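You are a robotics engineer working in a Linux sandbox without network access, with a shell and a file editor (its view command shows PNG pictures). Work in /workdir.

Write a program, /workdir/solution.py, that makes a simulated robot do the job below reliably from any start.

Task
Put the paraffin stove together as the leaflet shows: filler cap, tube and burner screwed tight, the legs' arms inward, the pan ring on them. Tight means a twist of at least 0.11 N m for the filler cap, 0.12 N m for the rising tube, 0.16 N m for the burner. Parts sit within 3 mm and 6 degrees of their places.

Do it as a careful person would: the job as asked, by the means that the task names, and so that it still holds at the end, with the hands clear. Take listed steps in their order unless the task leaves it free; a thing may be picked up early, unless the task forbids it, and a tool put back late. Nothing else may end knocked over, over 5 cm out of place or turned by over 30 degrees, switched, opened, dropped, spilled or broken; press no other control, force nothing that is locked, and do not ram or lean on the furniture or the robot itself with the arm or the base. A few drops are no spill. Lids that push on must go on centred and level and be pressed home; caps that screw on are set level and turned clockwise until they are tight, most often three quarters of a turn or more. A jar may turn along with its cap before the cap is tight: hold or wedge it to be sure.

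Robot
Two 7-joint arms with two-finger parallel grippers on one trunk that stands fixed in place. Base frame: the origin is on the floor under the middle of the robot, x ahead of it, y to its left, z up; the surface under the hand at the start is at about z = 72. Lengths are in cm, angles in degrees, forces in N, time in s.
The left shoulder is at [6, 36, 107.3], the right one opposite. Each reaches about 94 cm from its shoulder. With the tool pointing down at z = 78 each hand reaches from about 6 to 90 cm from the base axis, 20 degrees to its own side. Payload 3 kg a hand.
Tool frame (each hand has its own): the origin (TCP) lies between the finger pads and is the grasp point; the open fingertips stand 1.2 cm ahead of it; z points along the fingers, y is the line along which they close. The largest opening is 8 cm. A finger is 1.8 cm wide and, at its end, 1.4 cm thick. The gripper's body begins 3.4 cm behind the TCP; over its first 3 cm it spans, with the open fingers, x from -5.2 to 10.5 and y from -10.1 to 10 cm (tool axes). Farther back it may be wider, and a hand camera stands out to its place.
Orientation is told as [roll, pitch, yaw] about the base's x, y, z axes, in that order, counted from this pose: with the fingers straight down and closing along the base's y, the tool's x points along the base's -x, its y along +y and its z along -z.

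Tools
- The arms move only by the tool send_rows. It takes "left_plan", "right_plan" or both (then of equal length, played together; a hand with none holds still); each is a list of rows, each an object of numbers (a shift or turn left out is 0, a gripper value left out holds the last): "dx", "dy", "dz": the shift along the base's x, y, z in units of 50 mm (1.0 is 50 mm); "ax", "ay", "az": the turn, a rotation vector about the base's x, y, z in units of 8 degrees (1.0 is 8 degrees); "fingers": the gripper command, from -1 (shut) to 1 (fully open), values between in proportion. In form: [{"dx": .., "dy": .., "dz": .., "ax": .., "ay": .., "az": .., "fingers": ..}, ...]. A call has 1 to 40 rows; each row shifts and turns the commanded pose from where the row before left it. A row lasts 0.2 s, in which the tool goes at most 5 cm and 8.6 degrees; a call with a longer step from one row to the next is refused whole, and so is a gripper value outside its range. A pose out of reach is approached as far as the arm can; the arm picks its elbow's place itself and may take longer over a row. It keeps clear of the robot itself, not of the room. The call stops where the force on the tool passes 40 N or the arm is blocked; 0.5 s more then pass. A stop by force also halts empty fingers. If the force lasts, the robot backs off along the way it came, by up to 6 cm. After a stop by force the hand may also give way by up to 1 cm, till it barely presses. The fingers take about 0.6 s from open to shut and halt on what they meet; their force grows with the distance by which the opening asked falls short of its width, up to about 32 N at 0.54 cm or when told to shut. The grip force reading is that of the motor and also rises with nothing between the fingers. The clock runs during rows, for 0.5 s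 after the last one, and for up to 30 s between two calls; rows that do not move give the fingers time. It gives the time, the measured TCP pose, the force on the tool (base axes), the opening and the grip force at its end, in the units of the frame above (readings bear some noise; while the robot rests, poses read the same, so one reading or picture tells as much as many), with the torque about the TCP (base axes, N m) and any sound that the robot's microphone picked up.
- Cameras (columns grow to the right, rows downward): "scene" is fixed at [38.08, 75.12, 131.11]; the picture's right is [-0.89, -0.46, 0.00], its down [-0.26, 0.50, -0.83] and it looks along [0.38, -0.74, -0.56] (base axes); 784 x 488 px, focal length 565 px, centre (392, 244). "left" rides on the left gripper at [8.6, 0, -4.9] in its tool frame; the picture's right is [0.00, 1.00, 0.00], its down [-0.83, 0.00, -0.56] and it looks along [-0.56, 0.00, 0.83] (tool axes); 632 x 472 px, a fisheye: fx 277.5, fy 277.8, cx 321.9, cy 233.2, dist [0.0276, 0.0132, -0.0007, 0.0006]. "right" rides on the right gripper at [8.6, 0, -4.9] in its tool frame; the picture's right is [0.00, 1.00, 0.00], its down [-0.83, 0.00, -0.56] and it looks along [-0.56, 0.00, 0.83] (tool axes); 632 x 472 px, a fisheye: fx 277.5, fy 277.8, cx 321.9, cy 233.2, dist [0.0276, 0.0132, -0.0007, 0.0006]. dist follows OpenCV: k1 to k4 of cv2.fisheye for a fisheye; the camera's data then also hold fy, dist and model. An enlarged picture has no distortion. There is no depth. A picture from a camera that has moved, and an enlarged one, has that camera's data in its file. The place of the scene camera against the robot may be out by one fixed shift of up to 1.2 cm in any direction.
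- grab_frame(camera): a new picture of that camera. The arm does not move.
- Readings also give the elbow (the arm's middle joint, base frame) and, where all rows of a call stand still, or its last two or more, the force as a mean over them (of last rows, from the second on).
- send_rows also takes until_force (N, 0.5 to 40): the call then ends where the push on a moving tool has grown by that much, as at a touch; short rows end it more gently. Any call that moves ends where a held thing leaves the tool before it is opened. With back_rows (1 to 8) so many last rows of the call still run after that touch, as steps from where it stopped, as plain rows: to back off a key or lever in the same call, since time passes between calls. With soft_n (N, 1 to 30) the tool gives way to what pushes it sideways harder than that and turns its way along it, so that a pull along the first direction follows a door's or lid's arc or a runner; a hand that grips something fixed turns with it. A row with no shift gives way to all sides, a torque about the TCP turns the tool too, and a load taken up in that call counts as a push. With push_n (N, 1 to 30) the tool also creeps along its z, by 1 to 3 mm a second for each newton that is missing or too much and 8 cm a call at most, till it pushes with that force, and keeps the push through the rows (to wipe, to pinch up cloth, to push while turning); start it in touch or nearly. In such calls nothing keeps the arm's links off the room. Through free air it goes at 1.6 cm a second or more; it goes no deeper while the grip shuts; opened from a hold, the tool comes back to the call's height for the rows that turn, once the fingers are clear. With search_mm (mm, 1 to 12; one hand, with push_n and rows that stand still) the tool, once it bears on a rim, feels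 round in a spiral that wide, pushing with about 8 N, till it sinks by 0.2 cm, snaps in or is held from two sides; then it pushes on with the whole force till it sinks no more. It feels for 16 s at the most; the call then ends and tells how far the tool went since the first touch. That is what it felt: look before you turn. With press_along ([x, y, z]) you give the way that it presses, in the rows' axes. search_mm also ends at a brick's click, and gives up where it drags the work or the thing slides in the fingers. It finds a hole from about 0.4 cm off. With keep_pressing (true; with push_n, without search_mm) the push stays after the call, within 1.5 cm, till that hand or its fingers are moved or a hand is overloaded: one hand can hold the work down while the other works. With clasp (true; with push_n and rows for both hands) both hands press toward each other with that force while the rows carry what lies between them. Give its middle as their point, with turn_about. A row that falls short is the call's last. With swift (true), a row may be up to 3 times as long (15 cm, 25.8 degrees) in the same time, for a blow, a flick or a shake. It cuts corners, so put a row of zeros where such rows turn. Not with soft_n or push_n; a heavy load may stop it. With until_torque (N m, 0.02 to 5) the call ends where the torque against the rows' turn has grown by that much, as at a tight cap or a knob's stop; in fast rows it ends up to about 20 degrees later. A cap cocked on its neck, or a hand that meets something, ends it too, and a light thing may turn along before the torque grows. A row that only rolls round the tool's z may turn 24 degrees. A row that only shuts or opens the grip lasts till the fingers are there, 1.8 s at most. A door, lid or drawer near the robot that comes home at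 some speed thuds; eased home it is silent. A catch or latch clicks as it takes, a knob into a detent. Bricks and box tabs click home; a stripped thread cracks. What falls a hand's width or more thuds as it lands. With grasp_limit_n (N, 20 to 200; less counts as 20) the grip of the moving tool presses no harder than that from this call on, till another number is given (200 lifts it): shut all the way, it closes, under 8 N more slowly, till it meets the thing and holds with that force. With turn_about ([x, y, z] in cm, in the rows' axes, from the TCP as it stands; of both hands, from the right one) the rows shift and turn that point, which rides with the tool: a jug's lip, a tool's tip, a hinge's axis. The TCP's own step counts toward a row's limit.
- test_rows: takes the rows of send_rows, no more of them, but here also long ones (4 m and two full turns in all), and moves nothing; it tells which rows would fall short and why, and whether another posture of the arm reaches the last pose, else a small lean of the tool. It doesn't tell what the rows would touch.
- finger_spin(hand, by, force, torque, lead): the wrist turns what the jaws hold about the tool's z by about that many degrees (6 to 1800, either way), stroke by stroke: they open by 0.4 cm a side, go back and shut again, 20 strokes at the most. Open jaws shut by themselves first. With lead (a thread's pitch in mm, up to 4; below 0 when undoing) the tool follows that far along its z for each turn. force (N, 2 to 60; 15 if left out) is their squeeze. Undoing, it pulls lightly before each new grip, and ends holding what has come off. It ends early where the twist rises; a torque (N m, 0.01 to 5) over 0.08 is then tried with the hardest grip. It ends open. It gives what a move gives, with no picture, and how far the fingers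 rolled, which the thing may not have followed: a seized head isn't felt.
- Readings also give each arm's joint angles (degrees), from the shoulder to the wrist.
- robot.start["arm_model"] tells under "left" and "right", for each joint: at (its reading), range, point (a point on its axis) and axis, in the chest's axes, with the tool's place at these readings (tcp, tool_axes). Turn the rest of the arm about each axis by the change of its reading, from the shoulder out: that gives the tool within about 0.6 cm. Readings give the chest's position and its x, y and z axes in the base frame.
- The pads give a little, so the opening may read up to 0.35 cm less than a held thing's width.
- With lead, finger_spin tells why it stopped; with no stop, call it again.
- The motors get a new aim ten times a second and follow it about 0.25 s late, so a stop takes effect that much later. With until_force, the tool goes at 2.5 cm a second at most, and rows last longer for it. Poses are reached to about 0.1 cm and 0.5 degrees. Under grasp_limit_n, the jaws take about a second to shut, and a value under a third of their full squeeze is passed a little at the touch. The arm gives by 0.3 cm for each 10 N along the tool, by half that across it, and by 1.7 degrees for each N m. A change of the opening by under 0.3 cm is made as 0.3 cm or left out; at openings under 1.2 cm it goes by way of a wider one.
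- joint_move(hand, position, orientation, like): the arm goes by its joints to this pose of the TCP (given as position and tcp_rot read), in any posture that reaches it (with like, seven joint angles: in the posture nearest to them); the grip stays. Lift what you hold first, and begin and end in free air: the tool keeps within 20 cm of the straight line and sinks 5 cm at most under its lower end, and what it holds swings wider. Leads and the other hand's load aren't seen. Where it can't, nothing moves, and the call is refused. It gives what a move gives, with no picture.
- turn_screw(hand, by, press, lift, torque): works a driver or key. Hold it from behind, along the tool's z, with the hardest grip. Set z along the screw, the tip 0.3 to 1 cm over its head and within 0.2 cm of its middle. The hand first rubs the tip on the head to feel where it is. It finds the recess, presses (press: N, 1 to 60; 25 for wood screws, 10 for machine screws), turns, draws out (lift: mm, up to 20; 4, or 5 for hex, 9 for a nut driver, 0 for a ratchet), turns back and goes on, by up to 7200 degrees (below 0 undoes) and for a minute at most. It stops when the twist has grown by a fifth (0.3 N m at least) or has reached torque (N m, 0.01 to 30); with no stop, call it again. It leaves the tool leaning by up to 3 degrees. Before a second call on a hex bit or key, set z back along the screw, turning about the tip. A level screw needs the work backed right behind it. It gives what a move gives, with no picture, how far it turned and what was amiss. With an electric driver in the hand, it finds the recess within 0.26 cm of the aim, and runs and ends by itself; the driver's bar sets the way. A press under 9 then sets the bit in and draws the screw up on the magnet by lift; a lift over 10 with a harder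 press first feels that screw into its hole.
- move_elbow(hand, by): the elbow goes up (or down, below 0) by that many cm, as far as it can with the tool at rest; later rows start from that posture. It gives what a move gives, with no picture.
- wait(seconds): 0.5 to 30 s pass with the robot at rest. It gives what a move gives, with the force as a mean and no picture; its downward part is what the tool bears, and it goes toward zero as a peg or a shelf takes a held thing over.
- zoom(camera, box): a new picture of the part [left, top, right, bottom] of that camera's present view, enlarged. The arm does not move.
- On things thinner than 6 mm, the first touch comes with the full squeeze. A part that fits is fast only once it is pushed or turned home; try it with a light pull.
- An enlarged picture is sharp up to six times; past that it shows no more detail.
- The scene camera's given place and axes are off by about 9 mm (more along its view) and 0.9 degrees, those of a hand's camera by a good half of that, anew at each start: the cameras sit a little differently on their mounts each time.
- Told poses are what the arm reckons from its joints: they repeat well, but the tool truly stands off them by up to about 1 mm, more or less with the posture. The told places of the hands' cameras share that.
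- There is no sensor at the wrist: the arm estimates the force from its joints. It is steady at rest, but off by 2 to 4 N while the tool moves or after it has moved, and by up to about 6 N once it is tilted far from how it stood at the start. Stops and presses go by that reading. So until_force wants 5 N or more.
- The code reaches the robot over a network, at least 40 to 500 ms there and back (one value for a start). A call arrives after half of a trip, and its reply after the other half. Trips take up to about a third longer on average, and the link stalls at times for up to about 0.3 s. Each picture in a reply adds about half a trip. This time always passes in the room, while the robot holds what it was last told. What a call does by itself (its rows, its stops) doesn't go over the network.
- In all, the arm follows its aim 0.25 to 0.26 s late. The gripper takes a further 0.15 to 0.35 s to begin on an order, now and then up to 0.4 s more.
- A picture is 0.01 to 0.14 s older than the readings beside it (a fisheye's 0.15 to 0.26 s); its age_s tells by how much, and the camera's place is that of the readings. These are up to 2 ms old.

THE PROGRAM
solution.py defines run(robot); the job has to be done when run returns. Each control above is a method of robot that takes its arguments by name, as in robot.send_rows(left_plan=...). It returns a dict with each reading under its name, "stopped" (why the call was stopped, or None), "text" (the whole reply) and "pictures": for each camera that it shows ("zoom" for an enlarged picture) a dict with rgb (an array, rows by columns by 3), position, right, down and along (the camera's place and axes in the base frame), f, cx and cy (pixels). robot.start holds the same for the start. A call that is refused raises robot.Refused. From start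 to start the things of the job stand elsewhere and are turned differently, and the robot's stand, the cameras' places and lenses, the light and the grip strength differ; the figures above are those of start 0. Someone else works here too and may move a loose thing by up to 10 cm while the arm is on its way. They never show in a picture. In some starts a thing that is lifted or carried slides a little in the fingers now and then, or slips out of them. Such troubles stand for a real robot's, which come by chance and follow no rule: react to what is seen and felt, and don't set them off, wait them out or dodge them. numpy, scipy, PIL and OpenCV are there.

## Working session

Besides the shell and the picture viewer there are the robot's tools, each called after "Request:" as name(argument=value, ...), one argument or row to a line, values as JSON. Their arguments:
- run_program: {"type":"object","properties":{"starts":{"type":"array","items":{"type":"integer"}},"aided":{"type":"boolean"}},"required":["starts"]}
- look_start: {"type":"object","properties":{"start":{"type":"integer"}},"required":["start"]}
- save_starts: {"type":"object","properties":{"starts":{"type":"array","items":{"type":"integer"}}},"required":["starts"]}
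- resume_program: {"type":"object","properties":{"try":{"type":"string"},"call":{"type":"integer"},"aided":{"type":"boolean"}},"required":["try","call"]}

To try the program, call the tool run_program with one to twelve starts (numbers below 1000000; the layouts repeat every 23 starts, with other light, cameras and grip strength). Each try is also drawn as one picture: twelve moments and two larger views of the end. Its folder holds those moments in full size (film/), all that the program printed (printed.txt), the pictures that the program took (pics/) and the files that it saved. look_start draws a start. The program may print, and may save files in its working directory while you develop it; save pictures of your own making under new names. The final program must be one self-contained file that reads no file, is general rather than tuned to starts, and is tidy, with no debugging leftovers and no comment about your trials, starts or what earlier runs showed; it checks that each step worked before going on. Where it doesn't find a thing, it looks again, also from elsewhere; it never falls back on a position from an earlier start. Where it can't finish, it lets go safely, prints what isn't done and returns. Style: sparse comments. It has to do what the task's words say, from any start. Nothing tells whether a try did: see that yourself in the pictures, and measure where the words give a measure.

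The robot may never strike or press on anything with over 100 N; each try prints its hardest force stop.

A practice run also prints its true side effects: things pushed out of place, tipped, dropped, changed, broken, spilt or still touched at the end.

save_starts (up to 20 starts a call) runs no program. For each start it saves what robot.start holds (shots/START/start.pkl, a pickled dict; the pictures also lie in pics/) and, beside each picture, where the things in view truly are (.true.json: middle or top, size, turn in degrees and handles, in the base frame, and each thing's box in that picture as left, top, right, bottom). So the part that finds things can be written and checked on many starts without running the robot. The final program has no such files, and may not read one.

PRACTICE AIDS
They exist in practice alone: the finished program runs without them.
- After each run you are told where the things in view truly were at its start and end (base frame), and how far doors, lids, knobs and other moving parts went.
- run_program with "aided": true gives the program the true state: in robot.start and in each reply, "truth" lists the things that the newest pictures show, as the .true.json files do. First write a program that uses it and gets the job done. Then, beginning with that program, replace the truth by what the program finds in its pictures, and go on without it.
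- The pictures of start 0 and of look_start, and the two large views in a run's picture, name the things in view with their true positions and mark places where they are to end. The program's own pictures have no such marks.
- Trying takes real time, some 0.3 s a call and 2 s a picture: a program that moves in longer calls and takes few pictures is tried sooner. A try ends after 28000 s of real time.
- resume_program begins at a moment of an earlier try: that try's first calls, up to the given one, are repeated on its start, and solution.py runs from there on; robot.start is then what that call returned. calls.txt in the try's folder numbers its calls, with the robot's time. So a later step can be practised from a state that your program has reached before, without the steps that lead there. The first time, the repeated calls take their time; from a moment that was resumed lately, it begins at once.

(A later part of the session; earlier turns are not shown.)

```bash
cd /workdir/dev && cat p5_plan.py p6_bench.py
```

```text
# ---------------------------------------------------------------- choosing grips and ways

SCREWED = ("filler cap", "rising tube", "burner")
BITES = {"filler cap": (0.7, 2.13), "rising tube": (1.8, 2.13), "spirit cup": (0.7, 4.4), "burner": (3.0, 4.2),
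         "inner cap": (0.7, 2.5), "outer cap": (1.0, 3.6)}
TILTS = (0, 10, -10, 18, -18, 26, -26, 35, -35, 42, -42, 48, -48, 52, -52, 90, -90, 138, -138, 180)
STEEP = TILTS[:3]
PAD_CORNERS = np.array([(x, 0, 1.25) for x in (-0.88, 0.88)])
BACK_OFF = 5.0
SPIN_RADIUS = 12.6

Plan = collections.namedtuple("Plan", "cost side grip width start goal")


def holds(name):
    """Where the fingers may take a thing: a frame whose y is the closing line, the width there and a cost."""
    if name in SMALL:
        return [(pose((0, 0, BITES[name][0])), BITES[name][1], 0.0)]
    if name == "pan ring":
        return [(flat(0, 5.6, 0.4, turn), 1.41, 0.0) for turn in (0, 180)]
    if name == "tank":
        return [(S @ flat(out, 0, 2.8, turn), 1.1, out) for S in SOCKETS for out in (0.28, 0.8) for turn in (0, 180)]
    return ([(flat(0, 0, 14.6, turn), 0.4, 0.0) for turn in (0, 180)]
            + [(flat(0, 0, z, turn), 1.0, 2.0) for turn in (90, 270) for z in (12.0, 9.0)])


def let_go(name):
    """How far the fingers open to release a thing; for a leg, wider than it can lean in its socket."""
    return 2.4 if name in LEGS else 0.9


def spins(name, T):
    """The poses that the thing can't be told from, as far as their y is level."""
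    if name not in SMALL and name != "pan ring":
        return [T]
    if abs(T[2, 2]) < 0.99:
        return [T @ flat(0, 0, 0, heading(T[2, :2]) + a) for a in (0, 180)]
    return [T @ flat(0, 0, 0, a) for a in range(0, 360, 30 if PROFILES[name][0] == 12 else 15)]


def hand_boxes(opening, swept=0.0):
    boxes = [((-3.2, -10.3, -11), (3.2, 10.3, -3.4)), ((0, -2.4, -9.2), (11.3, 2.4, -3.9)),
             ((-5.4, -3, -9), (0, 3, -4.3)), ((-5, -5, -25), (5, 5, -9))]
    for x, near, far, back, tip in ((1.1, 1.0, 2.7, -3.4, -1.8), (1.0, 0.7, 2.1, -1.8, -0.6), (0.88, 0, 1.45, -0.6, 1.25)):
        boxes += [((-x, opening / 2 + near, back), (x, opening / 2 + far, tip)),
                  ((-x, -opening / 2 - far, back), (x, -opening / 2 - near, tip))]
    return np.array(boxes) - [(0, 0, swept), (0, 0, 0)]


def box_gaps(T, boxes, cloud):
    local = np.float32(apply(inv(T), cloud))
    local = local[((local > boxes[:, 0].min(0) - 3) & (local < boxes[:, 1].max(0) + 3)).all(1), None]
    outside = np.maximum(np.maximum(np.float32(boxes[:, 0]) - local, local - np.float32(boxes[:, 1])), 0)
    return np.sqrt((outside * outside).sum(-1).min(0, initial=9.0))


class Room:
    """The table and a cloud of points on all that a hand must keep clear of."""

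    def __init__(self, cloud):
        self.cloud, self.tree = cloud, cKDTree(cloud)

    def gaps(self, side, T, boxes):
        """Clearance of the forearm and of each of the hand's boxes, from the things and from the table."""
        joint = T[:3, 3] - 20.7 * T[:3, 2]
        length, way = wrist(side, T[:3, 3], T[:3, 2])
        across = np.cross(way, T[:3, 2])
        joint = joint + 8.8 * way
        rise = 0.5 * np.sqrt(max(0.0, 1 - (length / FULL_REACH) ** 2))
        forearm = unit(unit(SHOULDERS[side] - joint) + EZ * rise)
        balls = np.array([joint + a * forearm + b * across for a in (0, 8, 16, 24) for b in (-4, 4)])
        things = np.r_[self.tree.query(balls)[0].min() - 6, box_gaps(T, boxes, self.cloud)]
        lowest = apply(T, boxes.mean(1))[:, 2] - (boxes[:, 1] - boxes[:, 0]) / 2 @ abs(T[2, :3])
        return things, np.r_[balls[:, 2].min() - 6, lowest] - TABLE

    def cost(self, side, T, boxes):
        """How awkward a pose is for the arm; infinite where it can't be taken."""
        spare = FULL_REACH - wrist(side, T[:3, 3], T[:3, 2])[0]
        low, high = ROLL_RANGE[side]
        play = min(roll_of(side, T) - low, high - roll_of(side, T))
        if spare < 1.2 or play < 0:
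            return np.inf
        things, table = self.gaps(side, T, boxes)
        if min(things[:5].min(), table[:5].min()) < 0.5 or min(things.min(), table.min()) < 0.08:
            return np.inf
        near = np.r_[np.minimum(things, table)[:5] / 2.5, things[5:] / 0.8]
        return ((np.clip(1 - near, 0, 1) ** 2).sum() * 2 + 2 * max(0, 1 - spare / 6) ** 2 + max(0, 1 - play / 50) ** 2
                + abs(roll_of(side, T)) / 400 + (angle(T[:3, 2], -EZ) / 45) ** 2)


def raised(name, grip, T):
    """The grip, moved up just enough for the fingertips to clear what the thing rests on in the pose T."""
    floor = max(TABLE, apply(T, MESHES[name].V)[:, 2].min())
    height = apply(T @ grip, PAD_CORNERS)[:, 2].min() - floor
    return shifted(grip, T[2, :3] * max(0.0, (0.17 if name in SMALL else 0.12) - height))


def plans(name, T, goals, room, tilts=TILTS, riders=()):
    """The ways to take a thing at T and put it at one of the goals, best first."""
    found, own = [], np.concatenate([MESHES[name].cloud, *riders])
    starts, ends = spins(name, T), [S for goal in goals for S in spins(name, goal)]
    for (hold, width, extra), tilt in itertools.product(holds(name), tilts):
        grip = hold @ pose(R=rot(EY * tilt) @ DOWN)
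        from_above = [[S for S in poses if (S @ grip)[2, 2] < -0.55] for poses in (starts, ends)]
        if not all(from_above):
            continue
        for poses in from_above:
            grip = raised(name, grip, poses[0])
        if box_gaps(grip, hand_boxes(width + 0.6, BACK_OFF), own).min() < 0.12:
            continue
        taking, leaving = hand_boxes(width + 1.4, BACK_OFF), hand_boxes(width + let_go(name), BACK_OFF)
        for side in SHOULDERS:
            picks = [(room.cost(side, S @ grip, taking), S) for S in from_above[0]]
            picks = [p for p in picks if p[0] < np.inf]
            places = [(room.cost(side, S @ grip, leaving), S) for S in from_above[1]] if picks else []
            pairs = [(a + b + extra + 0.5 * bool(tilt % 90) + abs(roll_of(side, A @ grip) - roll_of(side, B @ grip)) / 300, A, B)
                     for a, A in sorted(picks, key=first)[:4] for b, B in sorted(places, key=first)[:4] if b < np.inf]
            found += [Plan(cost, side, grip, width, A, B) for cost, A, B in sorted(pairs, key=first)[:2]]
    return sorted(found, key=first)


def strain(side, P):
    """By how much an arm with its fingers straight down would reach past its easy range at the points P."""
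    return np.maximum(norm(P[..., :2] - SHOULDERS[side][:2], axis=-1) - 73, 0)


def view_pose(point, distance, elevation, azimuth):
    """The tool's pose from which its camera looks straight at a point."""
    R = rot(EZ * azimuth) @ rot(EY * (elevation - 55.8)) @ DOWN
    return pose(np.array(point) - R @ (distance * np.array([-0.562, 0, 0.827]) + (8.6, 0, -4.9)), R)


# ---------------------------------------------------------------- what is known of the table

THINGS = ("tank", "holder") + ORDER
PARKED = {"left": pose((40, 40, 104), DOWN), "right": pose((40, -40, 104), DOWN)}
OUTLOOKS = [[(76, 33, 74, 0), (76, 3, 74, -12), (76, -28, 74, 0)],
            [(72, 44, 70, 20), (72, 18, 66, -25), (72, -12, 66, 25), (72, -38, 70, -20)],
            [(80, 26, 62, 25), (66, 26, 84, 0), (66, 0, 84, -20), (80, -4, 62, 30), (66, -24, 84, 0)]]
SURE = collections.defaultdict(lambda: 0.6, {"tank": 0.52, "holder": 0.5, "pan ring": 0.5})
LEG_TOP = np.array([-1.2, 0, 15.0])
THREAD = {"filler cap": 0.45, "rising tube": 0.5, "burner": 0.5}


class Trouble(Exception):
    """A step didn't go as planned; it may be tried again."""


def extent(name):
    return min(norm(MESHES[name].V - middle(name), axis=1).max(), 8.5)


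def aligned(name, goal, T):
    """The goal, turned about its axis to match T where the thing is round."""
    M = inv(goal) @ T
    return goal if name in LEGS else goal @ flat(0, 0, 0, heading((M[0, 0] + M[1, 1], M[1, 0] - M[0, 1])))


def in_place(name, T, goal):
    off = inv(goal) @ T
    if name in LEGS:
        return norm(off[:2, 3]) < 0.55 and abs(off[2, 3]) < 0.35 and norm(rotvec(off)) < 12
    return norm(off[:2, 3]) < 0.25 and abs(off[2, 3]) < 0.22 and angle(off[:3, 2], EZ) < 6


def fit_standing_leg(T, views, blockers):
    """Fits a leg that stands in a slot, where it may lean a few degrees any way."""
    mesh, pivot, ticks = MESHES[LEGS[0]], apply(T, (0, 0, 1.3)), np.arange(-4.5, 4.6, 0.25)
    leans = np.array(list(itertools.product(ticks, ticks[6:-6], [0]))) @ T[:3, :3].T
    probe = Probe(mesh.near(LEG_TOP, 5), T, views[0], 0, blockers)
    if len(probe.P) < 12:
        return T, 0.0
    uv, width = views[0].project(pivot + (probe.P - pivot) @ rot(-leans)), max(1.0, 0.04 * views[0].scale(apply(T, LEG_TOP)))
    step = norm(views[0].sample(uv + width * probe.normal) - views[0].sample(uv - width * probe.normal), axis=-1)
    match = (step ** 2 / (step ** 2 + 150)).mean(1).reshape(len(ticks), -1)
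    peaks = np.flatnonzero(match == ndimage.maximum_filter(match, 3))
    return max((fit(mesh, turned(T, pivot, leans[k]), views, (0.1, 0.1, 0.06, 1, 1, 2), blockers)
                for k in sorted(peaks, key=lambda k: -match.flat[k])[:5]), key=second)


class Bench:
    def __init__(self, robot):
        readings = dict(robot.start)
        self.arms = {side: Arm(robot, side, readings) for side in SHOULDERS}
        self.loose, self.mounted, self.held = {}, {}, None
        self.bare = np.zeros(GRID.shape[:2], bool)
        self.leaflet = 0.0, flat(92, 0, TABLE)
        self.lost_at, self.upset, self.rounds = [], set(), 0

    def poses(self):
        known = dict(self.loose)
        if "tank" in known:
            known.update({name: known["tank"] @ T for name, T in self.mounted.items()})
        return known

    def missing(self):
        return [name for name in THINGS if name not in self.loose and name not in self.mounted
                and not (self.held and self.held.name == name)]

    def forget(self, name):
        for leg in LEGS:
            if name == "holder" and self.in_holder(leg):
                del self.loose[leg]
        if name in self.loose:
            self.lost_at.append(self.loose.pop(name)[:2, 3])

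    def lose(self, name, T):
        """Notes that a part may have fallen from the pose T."""
        self.upset.add(name)
        self.lost_at.append(T[:2, 3])

    def in_holder(self, name):
        return name in LEGS and name in self.loose and "holder" in self.loose and self.loose[name][2, 2] > 0.95 and any(
            norm(apply(self.loose["holder"], S[:3, 3]) - self.loose[name][:3, 3]) < 1 for S in SLOTS)

    def free_slots(self):
        slots = [self.loose["holder"] @ S for S in SLOTS]
        return [S for S in slots if all(norm(S[:3, 3] - self.loose[leg][:3, 3]) > 1.5 for leg in LEGS if leg in self.loose)]

    def seats(self, name):
        tank = self.loose["tank"]
        if name not in LEGS:
            return [tank @ pose(SEATS[name])]
        return [tank @ S for S in SOCKETS
                if all(norm((S - self.mounted[leg])[:2, 3]) > 2 for leg in LEGS if leg in self.mounted)]

    def resting_seats(self, name):
        """Where a part comes to rest when it is set on the stove."""
        return [shifted(S, EZ * THREAD.get(name, 0)) for S in self.seats(name)]

    def room(self, *without):
        board = np.array([(0.55 * h, y, h) for h in range(0, 28) for y in range(-70, 50)], float)
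        return Room(np.concatenate([apply(self.leaflet[1], board)] + [
            apply(T, MESHES[name].cloud) for name, T in self.poses().items() if name not in without]))

    def blockers(self, arm, name, table=True):
        faces = [arm.blockers()]
        if self.held and self.held.name != name:
            faces.append(MESHES[self.held.name].faces_at(self.held.T))
        return faces + [MESHES[other].faces_at(T) for other, T in self.poses().items() if table and other != name]

    def region(self):
        """The cells of the grid where the stove's things may be."""
        return (GRID[..., 1] > -52) & ((apply(inv(self.leaflet[1]), GRID)[..., 0] < -1.5) | (self.leaflet[0] < 0.3))

    def margin(self):
        """For each cell of the grid, how far it lies inside the usable part of the table."""
        labels, _ = ndimage.label(ndimage.binary_opening(self.bare, iterations=3))
        top = np.argwhere(labels == np.bincount(labels[labels > 0]).argmax())
        inside = cv2.fillConvexPoly(np.zeros(labels.shape, np.uint8), cv2.convexHull(np.int32(top[:, ::-1])), 1) > 0
        return ndimage.distance_transform_edt(inside & self.region()) * CELL

    # moving about

    def way(self, arm, goal, opening, lowest):
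        """Two corners that take the hand up, across and down to the goal, as low as is safe."""
        room, boxes, start = self.room(), hand_boxes(opening), arm.aim
        base = max(start[2, 3], goal[2, 3], lowest)
        for level in base + np.arange(0, 25, 1.5):
            A, B = (shifted(T, EZ * (level - T[2, 3])) for T in (start, goal))
            if all(self.passes(room, arm, T, boxes) for T in arm.between(A, B, 1.5, 10)):
                return A, B
        raise Trouble("there is no clear way")

    def passes(self, room, arm, T, boxes):
        if min(gaps.min() for gaps in room.gaps(arm.side, T, boxes)) < 0.9:
            return False
        if not self.held or self.held.arm is not arm:
            return True
        load = apply(T @ self.held.H, MESHES[self.held.name].cloud[::3])
        return load[:, 2].min() > TABLE + 0.9 and room.tree.query(load, distance_upper_bound=1.0)[0].min() > 0.9

    def park(self, arm):
        if norm(arm.aim[:3, 3] - PARKED[arm.side][:3, 3]) > 2:
            self.move(arm, PARKED[arm.side], 8, TABLE + 24)

    def make_room(self, arm):
        self.park(next(other for other in self.arms.values() if other is not arm))

    def reaches(self, arm, *targets):
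        self.make_room(arm)
        return arm.can_reach(*targets)

    def travel(self, arm, goal, opening=None, lowest=0.0):
        self.make_room(arm)
        self.move(arm, goal, opening, lowest)

    def move(self, arm, goal, opening, lowest):
        A, B = self.way(arm, goal, max(arm.opening, opening or 0), lowest)
        stopped = arm.go(A, step=2.5) if norm(A - arm.aim) > 0.1 else None
        C = shifted(goal, EZ * (np.clip(TABLE + 21, goal[2, 3], B[2, 3]) - goal[2, 3]))
        stopped = stopped or arm.go(B, C, opening=opening, step=3)
        stopped = stopped or (arm.go(goal, step=1.5, until_force=15) if C[2, 3] > goal[2, 3] + 0.01 else None)
        off = inv(goal) @ arm.T
        if stopped or norm(off[:3, 3]) > 0.8 or norm(rotvec(off)) > 3:
            self.lost_at.append(arm.T[:2, 3])
            raise Trouble(stopped or f"the {arm.side} hand fell short")

    # looking

    def inspect(self, arm, name, T, spread, search=0.6):
        """Looks closely at a thing near the pose T; returns its pose and how well that matches."""
        blockers = self.blockers(arm, name)
        if name in LEGS and T[2, 2] > 0.95:
            return fit_standing_leg(T, [arm.look(apply(T, LEG_TOP), 3.8), arm.look(apply(T, (0, 0, 4.5)), 3)], blockers)
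        view = arm.look(apply(T, middle(name)), extent(name) + 0.4 + search)
        return fit(MESHES[name], T, [view], spread, blockers, search)

    def survey(self, wanted=THINGS):
        """Looks where things were lost and then all over the table, each time from other places, till they are found."""
        def absent():
            return [name for name in self.missing() if name in wanted]

        for place in self.lost_at[-3:]:
            for azimuth in (0, 35, -35):
                if absent():
                    self.scan(place, 74, azimuth)
        self.lost_at.clear()
        for _ in OUTLOOKS:
            if not absent():
                return
            for x, y, elevation, azimuth in OUTLOOKS[self.rounds % len(OUTLOOKS)]:
                if absent() or not self.rounds:
                    self.scan((x, y), elevation, azimuth)
            self.rounds += 1
            self.upset.update(absent())
        if absent():
            raise Trouble("not found: " + ", ".join(absent()))

    def scan(self, place, elevation=74, azimuth=0, arm=None):
        """Checks the known things in a wide picture and looks for the others. Tells whether anything has changed."""
        point = np.array([*np.clip(place, (66, -40), (80, 44)), TABLE])
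        arm = self.held.arm if self.held else arm or self.arms["left" if point[1] > -2 else "right"]
        outlooks = [view_pose(point, 42, lower, azimuth) for lower in range(elevation, 40, -3)]
        outlooks = [T for T in outlooks if wrist(arm.side, T[:3, 3], T[:3, 2])[0] < 69]
        if not outlooks:
            return False
        self.travel(arm, outlooks[0], None if self.held else 8, TABLE + 24)
        seen, before = Overview(arm.look(point, 26), np.concatenate(self.blockers(arm, None, False))), dict(self.loose)
        self.bare |= seen.bare_table()
        if self.leaflet[0] < 0.6:
            self.leaflet = max(self.leaflet, seen.leaflet_foot(), key=first)
        seen.cover(self.poses())
        for name, T in before.items():
            on_table = apply(T, MESHES[name].V)[:, 2].min() < TABLE + 0.5
            if name in self.loose and on_table and seen.share_seen(name, T) > (0.5 if name == "tank" else 0.7):
                rating, _, there = seen.refit(name, T)
                if rating < 0.22 or norm(apply(there, middle(name)) - apply(T, middle(name))) > 0.45:
                    self.forget(name)
        for group in (["tank"], ["holder"], ["pan ring"], SMALL, LEGS):
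            seen.cover(self.poses())
            self.identify(arm, seen, [name for name in group if name in self.missing()])
            if group == ["holder"]:
                self.check_slots(arm, seen)
                self.check_seats(arm, seen)
        if not self.missing():
            self.lost_at.clear()
        return any(self.loose.get(name) is not before.get(name) for name in THINGS)

    def identify(self, arm, seen, names):
        names = names[:1] if names and names[0] in LEGS else names
        guesses = [g for name in names for g in seen.guesses(name, name in self.upset, self.region()) if g[0] > 0.25]
        guesses.sort(key=first, reverse=True)
        while guesses:
            centre = apply(guesses[0][2], middle(guesses[0][1]))
            close = [norm((apply(T, middle(name)) - centre)[:2]) < 2.5 for _, name, T in guesses]
            rivals = list(itertools.compress(guesses, close))[:8]
            if names == ["tank"]:
                rivals = [(0, "tank", rivals[0][2] @ flat(0, 0, 0, turn)) for turn in (0, 120, 240)]
            view, rated = arm.look(centre, max(extent(name) for _, name, _ in rivals) + 1.2), []
            for _, name, T in rivals:
                tilt = 0 if abs(T[2, 2]) > 0.9 or name in LEGS else 3
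                riders = [MESHES[part].faces_at(T @ S) for part, S in self.mounted.items() if name == "tank"]
                T, score = fit(MESHES[name], T, [view], (0.3, 0.3, 0.02 + tilt / 50, tilt, tilt, 8), seen.blockers(name) + riders, 0.4)
                rated.append((score * (1 + seen.contrast(name, T)), score, name, T))
            _, score, name, T = max(rated, key=first)
            if score > SURE[name]:
                self.loose[name] = T
                seen.cover(self.poses())
            guesses = [g for g, c in zip(guesses, close) if not c and g[1] not in self.loose]

    def check_slots(self, arm, seen):
        """Looks for missing legs in the holder."""
        for S in self.free_slots() if "holder" in self.loose else ():
            names = [name for name in LEGS if name in self.missing()]
            if names and seen.view.inside(seen.view.project(apply(S, LEG_TOP)), 30):
                view = arm.look(apply(S, middle(names[0])), 8.5)
                T, score = max((fit_standing_leg(S @ flat(0, 0, 0, turn), [view], seen.blockers(names[0]))
                                for turn in (0, 180)), key=second)
                if score > SURE[names[0]]:
                    self.loose[names[0]] = T
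                    seen.cover(self.poses())

    def check_seats(self, arm, seen):
        """Looks whether the part that was lost has come to sit on the stove."""
        due = next((name for name in ORDER if name not in self.mounted), None)
        for name in LEGS if due in LEGS else [due]:
            for seat in self.resting_seats(name) if name in self.upset and "tank" in self.loose else ():
                if name in self.missing() and seen.view.inside(seen.view.project(seat[:3, 3]), 60):
                    self.find_on(arm, name, seat, "tank", 0.72)

    def find_on(self, arm, name, seat, base, sure):
        """Looks for a part at a seat and notes how it sits there; False if it isn't seen."""
        T, score = self.inspect(arm, name, seat, (0.15, 0.15, 0.06, 2, 2, 6 if name in SCREWED[:2] else 0), 0.4)
        if score >= sure and base == "tank" and in_place(name, T, seat):
            self.mounted[name] = inv(self.loose["tank"]) @ (T if name in LEGS else aligned(name, seat, T))
        elif score >= sure:
            self.loose[name] = T
        return score >= sure
```

```bash
cd /workdir/dev && cat p7_hands.py
```

```text
# ---------------------------------------------------------------- taking and placing

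ENTRY = {"filler cap": 0.45, "rising tube": 0.5, "spirit cup": 1.3, "burner": 0.5, "inner cap": 0.8, "outer cap": 1.3,
         "pan ring": 0.8, **dict.fromkeys(LEGS, 3.0)}
RECEIVER = {"spirit cup": "rising tube", "burner": "rising tube", "inner cap": "burner", "outer cap": "burner"}
NUDGES = ((0, 0), (0, 0), (0.16, 0), (-0.16, 0), (0, 0.14), (0, -0.14))


class Held:
    """A thing in a hand. H is its pose in the tool's frame; base is what it goes on, or None for the table."""

    def __init__(self, arm, name, T, goal=None, base=None):
        self.arm, self.name, self.H, self.width = arm, name, inv(arm.T) @ T, arm.opening
        self.goal, self.base, self.tries, self.lifted = goal, base, 0, False

    @property
    def T(self):
        return self.arm.T @ self.H


def slips(name, H, up):
    """Poses into which a thing may have slid or sagged from the pose H in the fingers."""
    if name == "pan ring":
        pivot = min(apply(H, MESHES[name].cloud), key=norm)
        return [turned(H, pivot, unit(np.cross(up, H[:3, 3])) * sag + EY * turn)
                for sag in range(-3, 19, 3) for turn in (0, 6, -6, 12, -12)]
    drops, turns = ((0, 0.6, 1.2, 1.8), (0, 5, -5, 12, -12)) if name in LEGS else ((0, 0.5), (0, 7, -7, 15, -15, 25, -25))
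    return [turned(shifted(H, -up * drop), np.zeros(3), EY * turn) for drop in drops for turn in turns]


def fit_held_leg(H, views, blockers):
    """Fits a leg in the fingers. Its foot is taken to be the first clear edge on the way down its middle."""
    mesh, view = MESHES[LEGS[0]], views[0]
    H = fit(mesh.near(LEG_TOP, 13), H, views, (0.03, 0.08, 0.03, 1.5, 0.1, 1), blockers)[0]
    H = max((fit(mesh.near(LEG_TOP, 3), shifted(H, H[:3, :3] @ d), views[1:], (0.3, 0.02, 0.3, 0, 1, 0), blockers, search)
             for d, search in (((0, 0, 0), 0), ((0, 0, 0), 0.4), ((0, 0, 0.35), 0), ((0, 0, -0.35), 0))), key=second)[0]
    x, y, _ = apply(inv(H), view.eye)
    face = np.array([0.5 * np.sign(x), 0, 0] if abs(x) > abs(y) else [0, 0.2 * np.sign(y), 0])
    line = apply(H, face + np.outer(np.arange(4, -4, -0.02), EZ))
    colour = view.sample(view.project(line[:, None] + np.outer((-0.07, 0, 0.07), EY))).mean(1)
    colour = np.log(colour + 8)
    colour = ndimage.gaussian_filter1d(colour - 0.7 * colour.mean(1, keepdims=True), 1, axis=0)
    slope = norm(colour[4:] - colour[:-4], axis=1)
    ends = np.flatnonzero((slope > 0.11) & (slope == ndimage.maximum_filter1d(slope, 9)))
    if len(ends):
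        foot, ray = apply(H, face), unit(line[ends[0] + 2] - view.eye)
        seen = view.eye + np.outer(np.arange(5, 35, 0.01), ray)
        H = swung(H, np.zeros(3), foot, seen[abs(norm(seen, axis=1) - norm(foot)).argmin()])
    return fit(mesh, H, views, (0.03, 0.05, 0.03, 1, 0.1, 1), blockers)


class Hands(Bench):
    def choose(self, name, goals, tilts=TILTS):
        for plan in plans(name, self.loose[name], goals, self.room(name), tilts)[:14]:
            arm, pick, place = self.arms[plan.side], plan.start @ plan.grip, plan.goal @ plan.grip
            level = max(pick[2, 3], place[2, 3]) + 5
            if self.reaches(arm, shifted(pick, -BACK_OFF * pick[:3, 2]), pick,
                            *(shifted(T, EZ * (level - T[2, 3])) for T in (pick, place)), place):
                return plan
        return None

    def take(self, name, plan, base=None):
        """Grips the thing as planned; False if anything turns out to have been moved."""
        arm, pick = self.arms[plan.side], plan.start @ plan.grip
        if self.scan(apply(plan.start, middle(name))[:2], arm=arm) or self.missing():
            return False
        self.travel(arm, shifted(pick, -BACK_OFF * pick[:3, 2]), min(plan.width + 1.6, 8), TABLE + 22)
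        T, score = self.locate(arm, name, plan.start, pick[:3, 3])
        if score < SURE[name] or norm(apply(T, plan.grip[:3, 3]) - pick[:3, 3]) > 1.0:
            self.forget(name)
            return False
        self.loose[name] = T = min(spins(name, T), key=lambda S: norm(rotvec(inv(S) @ plan.start)))
        pick = T @ raised(name, plan.grip, T)
        stopped = arm.go(shifted(pick, -2.5 * pick[:3, 2]), step=1.5, until_force=12) or arm.go(pick, step=0.4, until_force=10)
        if stopped and norm(arm.T[:3, 3] - pick[:3, 3]) > 0.25:
            self.withdraw(arm)
            self.forget(name)
            raise Trouble(f"the fingers met something beside the {name}")
        if not stopped:
            arm.settle(pick)
        for opening in plan.width - np.array([0.1, 0.17, 0.3]) if name in LEGS else [0]:
            if arm.squeeze < 12:
                arm.grip(opening, grasp_limit_n=200)
        if arm.squeeze < 12 or not -min(0.4, plan.width / 2) < arm.opening - plan.width < 0.25:
            self.release(arm)
            self.forget(name)
            raise Trouble(f"the fingers missed the {name}")
        self.held = Held(arm, name, T, plan.goal, base)
        self.held.H[1, 3] -= apply(self.held.H, plan.grip[:3, 3])[1]
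        if name != "tank":
            del self.loose[name]
        return True

    def locate(self, arm, name, T, spot):
        """The exact pose of a loose thing, seen from just above the spot where it is to be gripped."""
        if name == "tank":
            view = arm.look((spot + T[:3, 3]) / 2 + EZ, 7)
            return fit(MESHES[name], T, [view], (0.3, 0.3, 0.06, 0, 0, 2), self.blockers(arm, name), 0.5)
        if name in LEGS and T[2, 2] < 0.95:
            return fit(MESHES[name], T, [arm.look(spot, 7)], (0.3, 0.3, 0.04, 0, 0, 2), self.blockers(arm, name), 0.5)
        tilt = 0 if abs(T[2, 2]) > 0.999 else 3
        return self.inspect(arm, name, T, (0.4, 0.4, 0.06, tilt, tilt, 6 if tilt or name in SCREWED[:2] else 0))

    def withdraw(self, arm):
        arm.go(shifted(arm.aim, -BACK_OFF * arm.aim[:3, 2]), step=1.5)

    def release(self, arm):
        arm.grip(min(arm.opening + let_go(None), 8))
        if self.held and self.held.arm is arm:
            self.held = None
        self.withdraw(arm)

    def release_leg(self):
        """Lets go of a leg that stands in a socket. If it clings to a pad, the jaws are snapped till it comes off."""
        held, arm = self.held, self.held.arm
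        for _ in range(20):
            arm.grip(held.width + let_go(held.name))
            if not self.clings():
                self.held = None
                return self.withdraw(arm)
            arm.grip(0)
        raise Trouble(f"the {held.name} clings to a finger")

    def free_fingers(self):
        """Opens a hand that was left gripping something that it isn't carrying."""
        for arm in self.arms.values():
            if arm.opening > 0.2 and arm.squeeze > 10 and not (self.held and self.held.arm is arm):
                self.release(arm)

    def check_hold(self):
        held = self.held
        if held and (held.arm.opening < held.width - min(0.7, held.width / 2) or held.arm.squeeze < 5):
            self.held = None
            self.lose(held.name, held.T)
            raise Trouble(f"the {held.name} slipped out of the fingers")

    def measure(self):
        """Sees how the held thing sits in the fingers."""
        self.check_hold()
        held, arm, name = self.held, self.held.arm, self.held.name
        mesh, to_tool = MESHES[name], inv(arm.T)
        blockers = [apply(to_tool, faces) for faces in self.blockers(arm, name)]

        def views(*balls):
            return [View(arm.look(apply(held.T, point), radius).picture, arm.mount) for point, radius in balls]

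        def refit(H, spread, search):
            return fit_held_leg(H, seen, blockers) if name in LEGS else fit(mesh, H, seen, spread, blockers, search)

        seen = views(((0, 0, 1.5), 3.5), (LEG_TOP, 3.8)) if name in LEGS else views((middle(name), extent(name) + 0.8))
        H, score = refit(held.H, (0.15, 0.08, 0.12, 1, 2, 1), 0.3)
        if score < (0.88 if name in LEGS else 0.78):
            H, score = max([(H, score + 0.02)] + [refit(S, (0.3, 0.1, 0.3, 3, 4, 3), 0.5 * (name != "pan ring"))
                                                  for S in slips(name, held.H, to_tool[:3, 2])], key=second)
        if score < SURE[name]:
            raise Trouble(f"the {name} can't be made out in the fingers")
        held.H = H

    def sight(self, arm, goal, base, part=None):
        """Looks at the spot that is to take a part; returns the goal as it is seen now."""
        for name, radius in ((part or base, 3.2), (base, 9)):
            T, spot = self.poses()[name], goal[:3, 3] + EZ * (2.3 if goal[2, 3] < TABLE + 4 else -0.5)
            if radius > 5:
                spot = apply(T, middle(name))
            found, score = fit(MESHES[name].near(apply(inv(T), spot), radius + 0.5), T, [arm.look(spot, radius + 0.5)],
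                               (0.3, 0.3, 0.06, 0, 0, 0.3 if radius < 5 else 1.5), self.blockers(arm, name), 0.45)
            if score > (0.55 if radius < 5 else 0.45):
                change = found @ inv(T)
                self.loose[base] = change @ self.loose[base]
                return change @ goal
        self.forget(base)
        raise Trouble(f"the {base} isn't where it was")

    def lift(self):
        held, arm = self.held, self.held.arm
        way = held.T[:3, 2] * 3.6 if held.name in LEGS and held.T[2, 2] > 0.95 else EZ * (4 if held.name == "pan ring" else 1.5)
        start = arm.aim
        if arm.go(shifted(start, way), step=0.7):
            self.check_hold()
            arm.go(start, step=0.2, until_force=6)
            self.release(arm)
            self.lose(held.name, held.T)
            raise Trouble(f"the {held.name} slid in the fingers")
        held.lifted = True
        if held.name == "pan ring":
            self.measure()

    def carry(self, goal, height):
        self.travel(self.held.arm, shifted(goal, EZ * height) @ inv(self.held.H))

    def lower(self, goal):
        """Lowers the held thing straight onto the goal; returns by how much it stays above it."""
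        held, arm, gap = self.held, self.held.arm, np.inf
        for limit in (6, 8, 10):
            stopped = arm.go(shifted(arm.aim, -EZ * (held.T[2, 3] - goal[2, 3] + 0.15)), step=0.12, until_force=limit)
            self.check_hold()
            before, gap = gap, held.T[2, 3] - goal[2, 3]
            if not stopped or gap < 0.1 or gap > before - 0.05:
                break
        return gap

    def suitable(self, goals):
        """The pose, of those that are as good as the goals, that suits the present grip best."""
        held, room = self.held, self.room()
        arm, boxes, rated = held.arm, hand_boxes(held.width + let_go(held.name), BACK_OFF), []
        for goal in goals:
            upright = held.name not in LEGS and abs(goal[2, 2]) > 0.99
            for S in spins(held.name, aligned(held.name, goal, held.T)) if upright else [aligned(held.name, goal, T) for T in spins(held.name, goal)]:
                tool = shifted(S, EZ * 0.15) @ inv(held.H)
                change = norm(rotvec(inv(held.goal) @ S)) / 30 + norm((held.goal - S)[:3, 3]) / 5
                rated.append((room.cost(arm.side, tool, boxes) + change, S, tool))
        for cost, S, tool in sorted(rated, key=first)[:6]:
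            if cost < np.inf and arm.can_reach(shifted(tool, EZ * 5), tool):
                return S
        return None

    def set_down(self, goal):
        name, arm = self.held.name, self.held.arm
        self.carry(goal, 1.2)
        self.measure()
        goal = aligned(name, goal, self.held.T)
        arm.go(shifted(goal, EZ * 0.5) @ inv(self.held.H), step=0.5, turn=4)
        self.lower(goal)
        T = pose((*self.held.T[:2, 3], goal[2, 3]), goal[:3, :3])
        self.release(arm)
        self.loose[name], score = self.locate(arm, name, T, T[:3, 3])
        if score < SURE[name]:
            self.forget(name)

    def insert(self, goal):
        held, arm, name, base = self.held, self.held.arm, self.held.name, self.held.base
        self.carry(goal, ENTRY[name] + 1.5)
        goal = self.sight(arm, goal, base, RECEIVER.get(name))
        planned = goal @ inv(held.H)
        self.measure()
        goal = aligned(name, goal, held.T)
        if norm(rotvec(inv(planned) @ goal @ inv(held.H))) > 8:
            raise Trouble(f"the {name} has turned in the fingers")
        across = unit(arm.T[:3, 1] * (1, 1, 0))
        nudge = np.array(NUDGES[(held.tries - 1) % len(NUDGES)]) @ [np.cross(across, EZ), across]
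        above = shifted(goal, nudge + EZ * (ENTRY[name] + 0.4)) @ inv(held.H)
        arm.go(shifted(above, EZ * 0.6), above, step=0.4, turn=3)
        arm.settle(above)
        gap = self.lower(goal)
        if gap > (0.7 if name in LEGS else 0.25):
            arm.go(shifted(above, EZ), step=0.6)
            raise Trouble(f"the {name} didn't go home")
        if name in LEGS:
            self.release_leg()
        else:
            self.release(arm)
        if not self.find_on(arm, name, goal, base, SURE[name] - 0.05):
            self.lose(name, goal)
            raise Trouble(f"the {name} isn't where it was put")

    def clings(self):
        """Whether the thing that the fingers have just opened on went along with one of the pads."""
        held, arm = self.held, self.held.arm
        mesh, view = MESHES[held.name].near(inv(held.H)[:3, 3], 6), arm.look(arm.T[:3, 3], 4.5)
        travel = (arm.opening - held.width) / 2
        T, score = max((fit(mesh, shifted(held.T, share * travel * arm.T[:3, 1]), [view], (0.2, 0.2, 0.2, 3, 3, 3), [arm.blockers()], 0.3)
                        for share in (-1, -0.4, 0, 0.4, 1)), key=second)
        return score > 0.65 and abs(apply(inv(arm.T) @ T, inv(held.H)[:3, 3])[1]) > travel - 0.2

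    def deliver(self):
        """Tries once to put the held thing where it is to go; after many tries, puts it aside."""
        held = self.held
        held.tries += 1
        if not held.lifted:
            self.lift()
        if self.lost_at and not self.missing():
            self.scan(self.lost_at.pop())
        self.survey([held.base or "tank"])
        if held.base == "tank":
            goals = self.resting_seats(held.name)
        elif held.base == "holder":
            goals = [S @ flat(0, 0, 0, turn) for S in self.free_slots() for turn in (0, 180)]
        elif held.tries == 1:
            goals = [held.goal]
        else:
            turns = [R for posture in postures(held.name, True) for R in posture[::2]]
            goals = [resting(held.name, R, *spot) for spot in self.spots(held.name) for R in turns]
        goal = self.suitable(goals) if held.tries <= len(NUDGES) + 1 else None
        if goal is not None:
            held.goal = goal
            return self.insert(goal) if held.base else self.set_down(goal)
        if held.base is None and held.tries > 1:
            raise Trouble(f"there is no place for the {held.name}")
        held.base, held.tries = "holder" if held.name in LEGS and held.base == "tank" else None, 1

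    def spots(self, name, shun=None):
        """Free places on the table for a thing, the handiest first."""
        P, radius = GRID[::4, ::4], extent(name)
        others = np.concatenate([apply(T, MESHES[other].cloud) for other, T in self.poses().items() if other != name]
                                + ([] if shun is None else [shun]))
        gap, tall = (cKDTree(cloud[:, :2]).query(P[..., :2])[0] for cloud in (others, others[others[:, 2] > TABLE + 4.5]))
        here = (self.held.T if self.held else self.loose[name])[:3, 3]
        reach = np.minimum(*(strain(side, P) + strain(side, self.loose["tank"][:3, 3]) for side in SHOULDERS))
        cost = norm(P - here, axis=-1) / 10 + reach + np.maximum(5.5 + radius - gap, 0) + np.maximum(11.5 - tall, 0) / 4
        cost[(gap < radius + 2.5) | (self.margin()[::4, ::4] < radius + 3)] = np.inf
        for _ in range(6):
            best = np.unravel_index(cost.argmin(), cost.shape)
            if cost[best] < np.inf:
                yield P[best][:2]
            cost[norm(P - P[best], axis=-1) < 5] = np.inf

    def stopovers(self, name, shun):
        """Resting poses on the table from which a thing can be put in its place, the best first."""
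        room, seats, rated = self.room(name), self.resting_seats(name)[:1], []
        lying = abs(self.loose[name][2, 2]) < 0.7
        for rank, spot in enumerate(self.spots(name, shun)):
            for R in [rot(EZ * turn) @ LYING for turn in range(0, 360, 30)] if lying else [np.eye(3)]:
                T = resting(name, R, *spot)
                onward = plans(name, T, seats, room, (-48, 48, -52, 52) if lying else STEEP)
                if onward or shun is not None:
                    rated.append((rank / 2 + (onward[0].cost if onward else 30), T))
        return [[T] for _, T in sorted(rated, key=first)[:12]]

    def shift(self, name, shun=None):
        """Starts to put a thing where, and how, it is easier to take. False if there is no way to."""
        if name in LEGS:
            distance = norm(self.loose[name][:2, 3]) - 2 if self.in_holder(name) else np.inf
            choices = [[S @ flat(0, 0, 0, turn) for turn in (0, 180)]
                       for S in sorted(self.free_slots(), key=lambda S: S[0, 3]) if norm(S[:2, 3]) < distance]
        else:
            choices = self.stopovers(name, shun)
        for goals in choices:
            plan = self.choose(name, goals)
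            if plan:
                self.take(name, plan, "holder" if name in LEGS else None)
                return True
        return False
```

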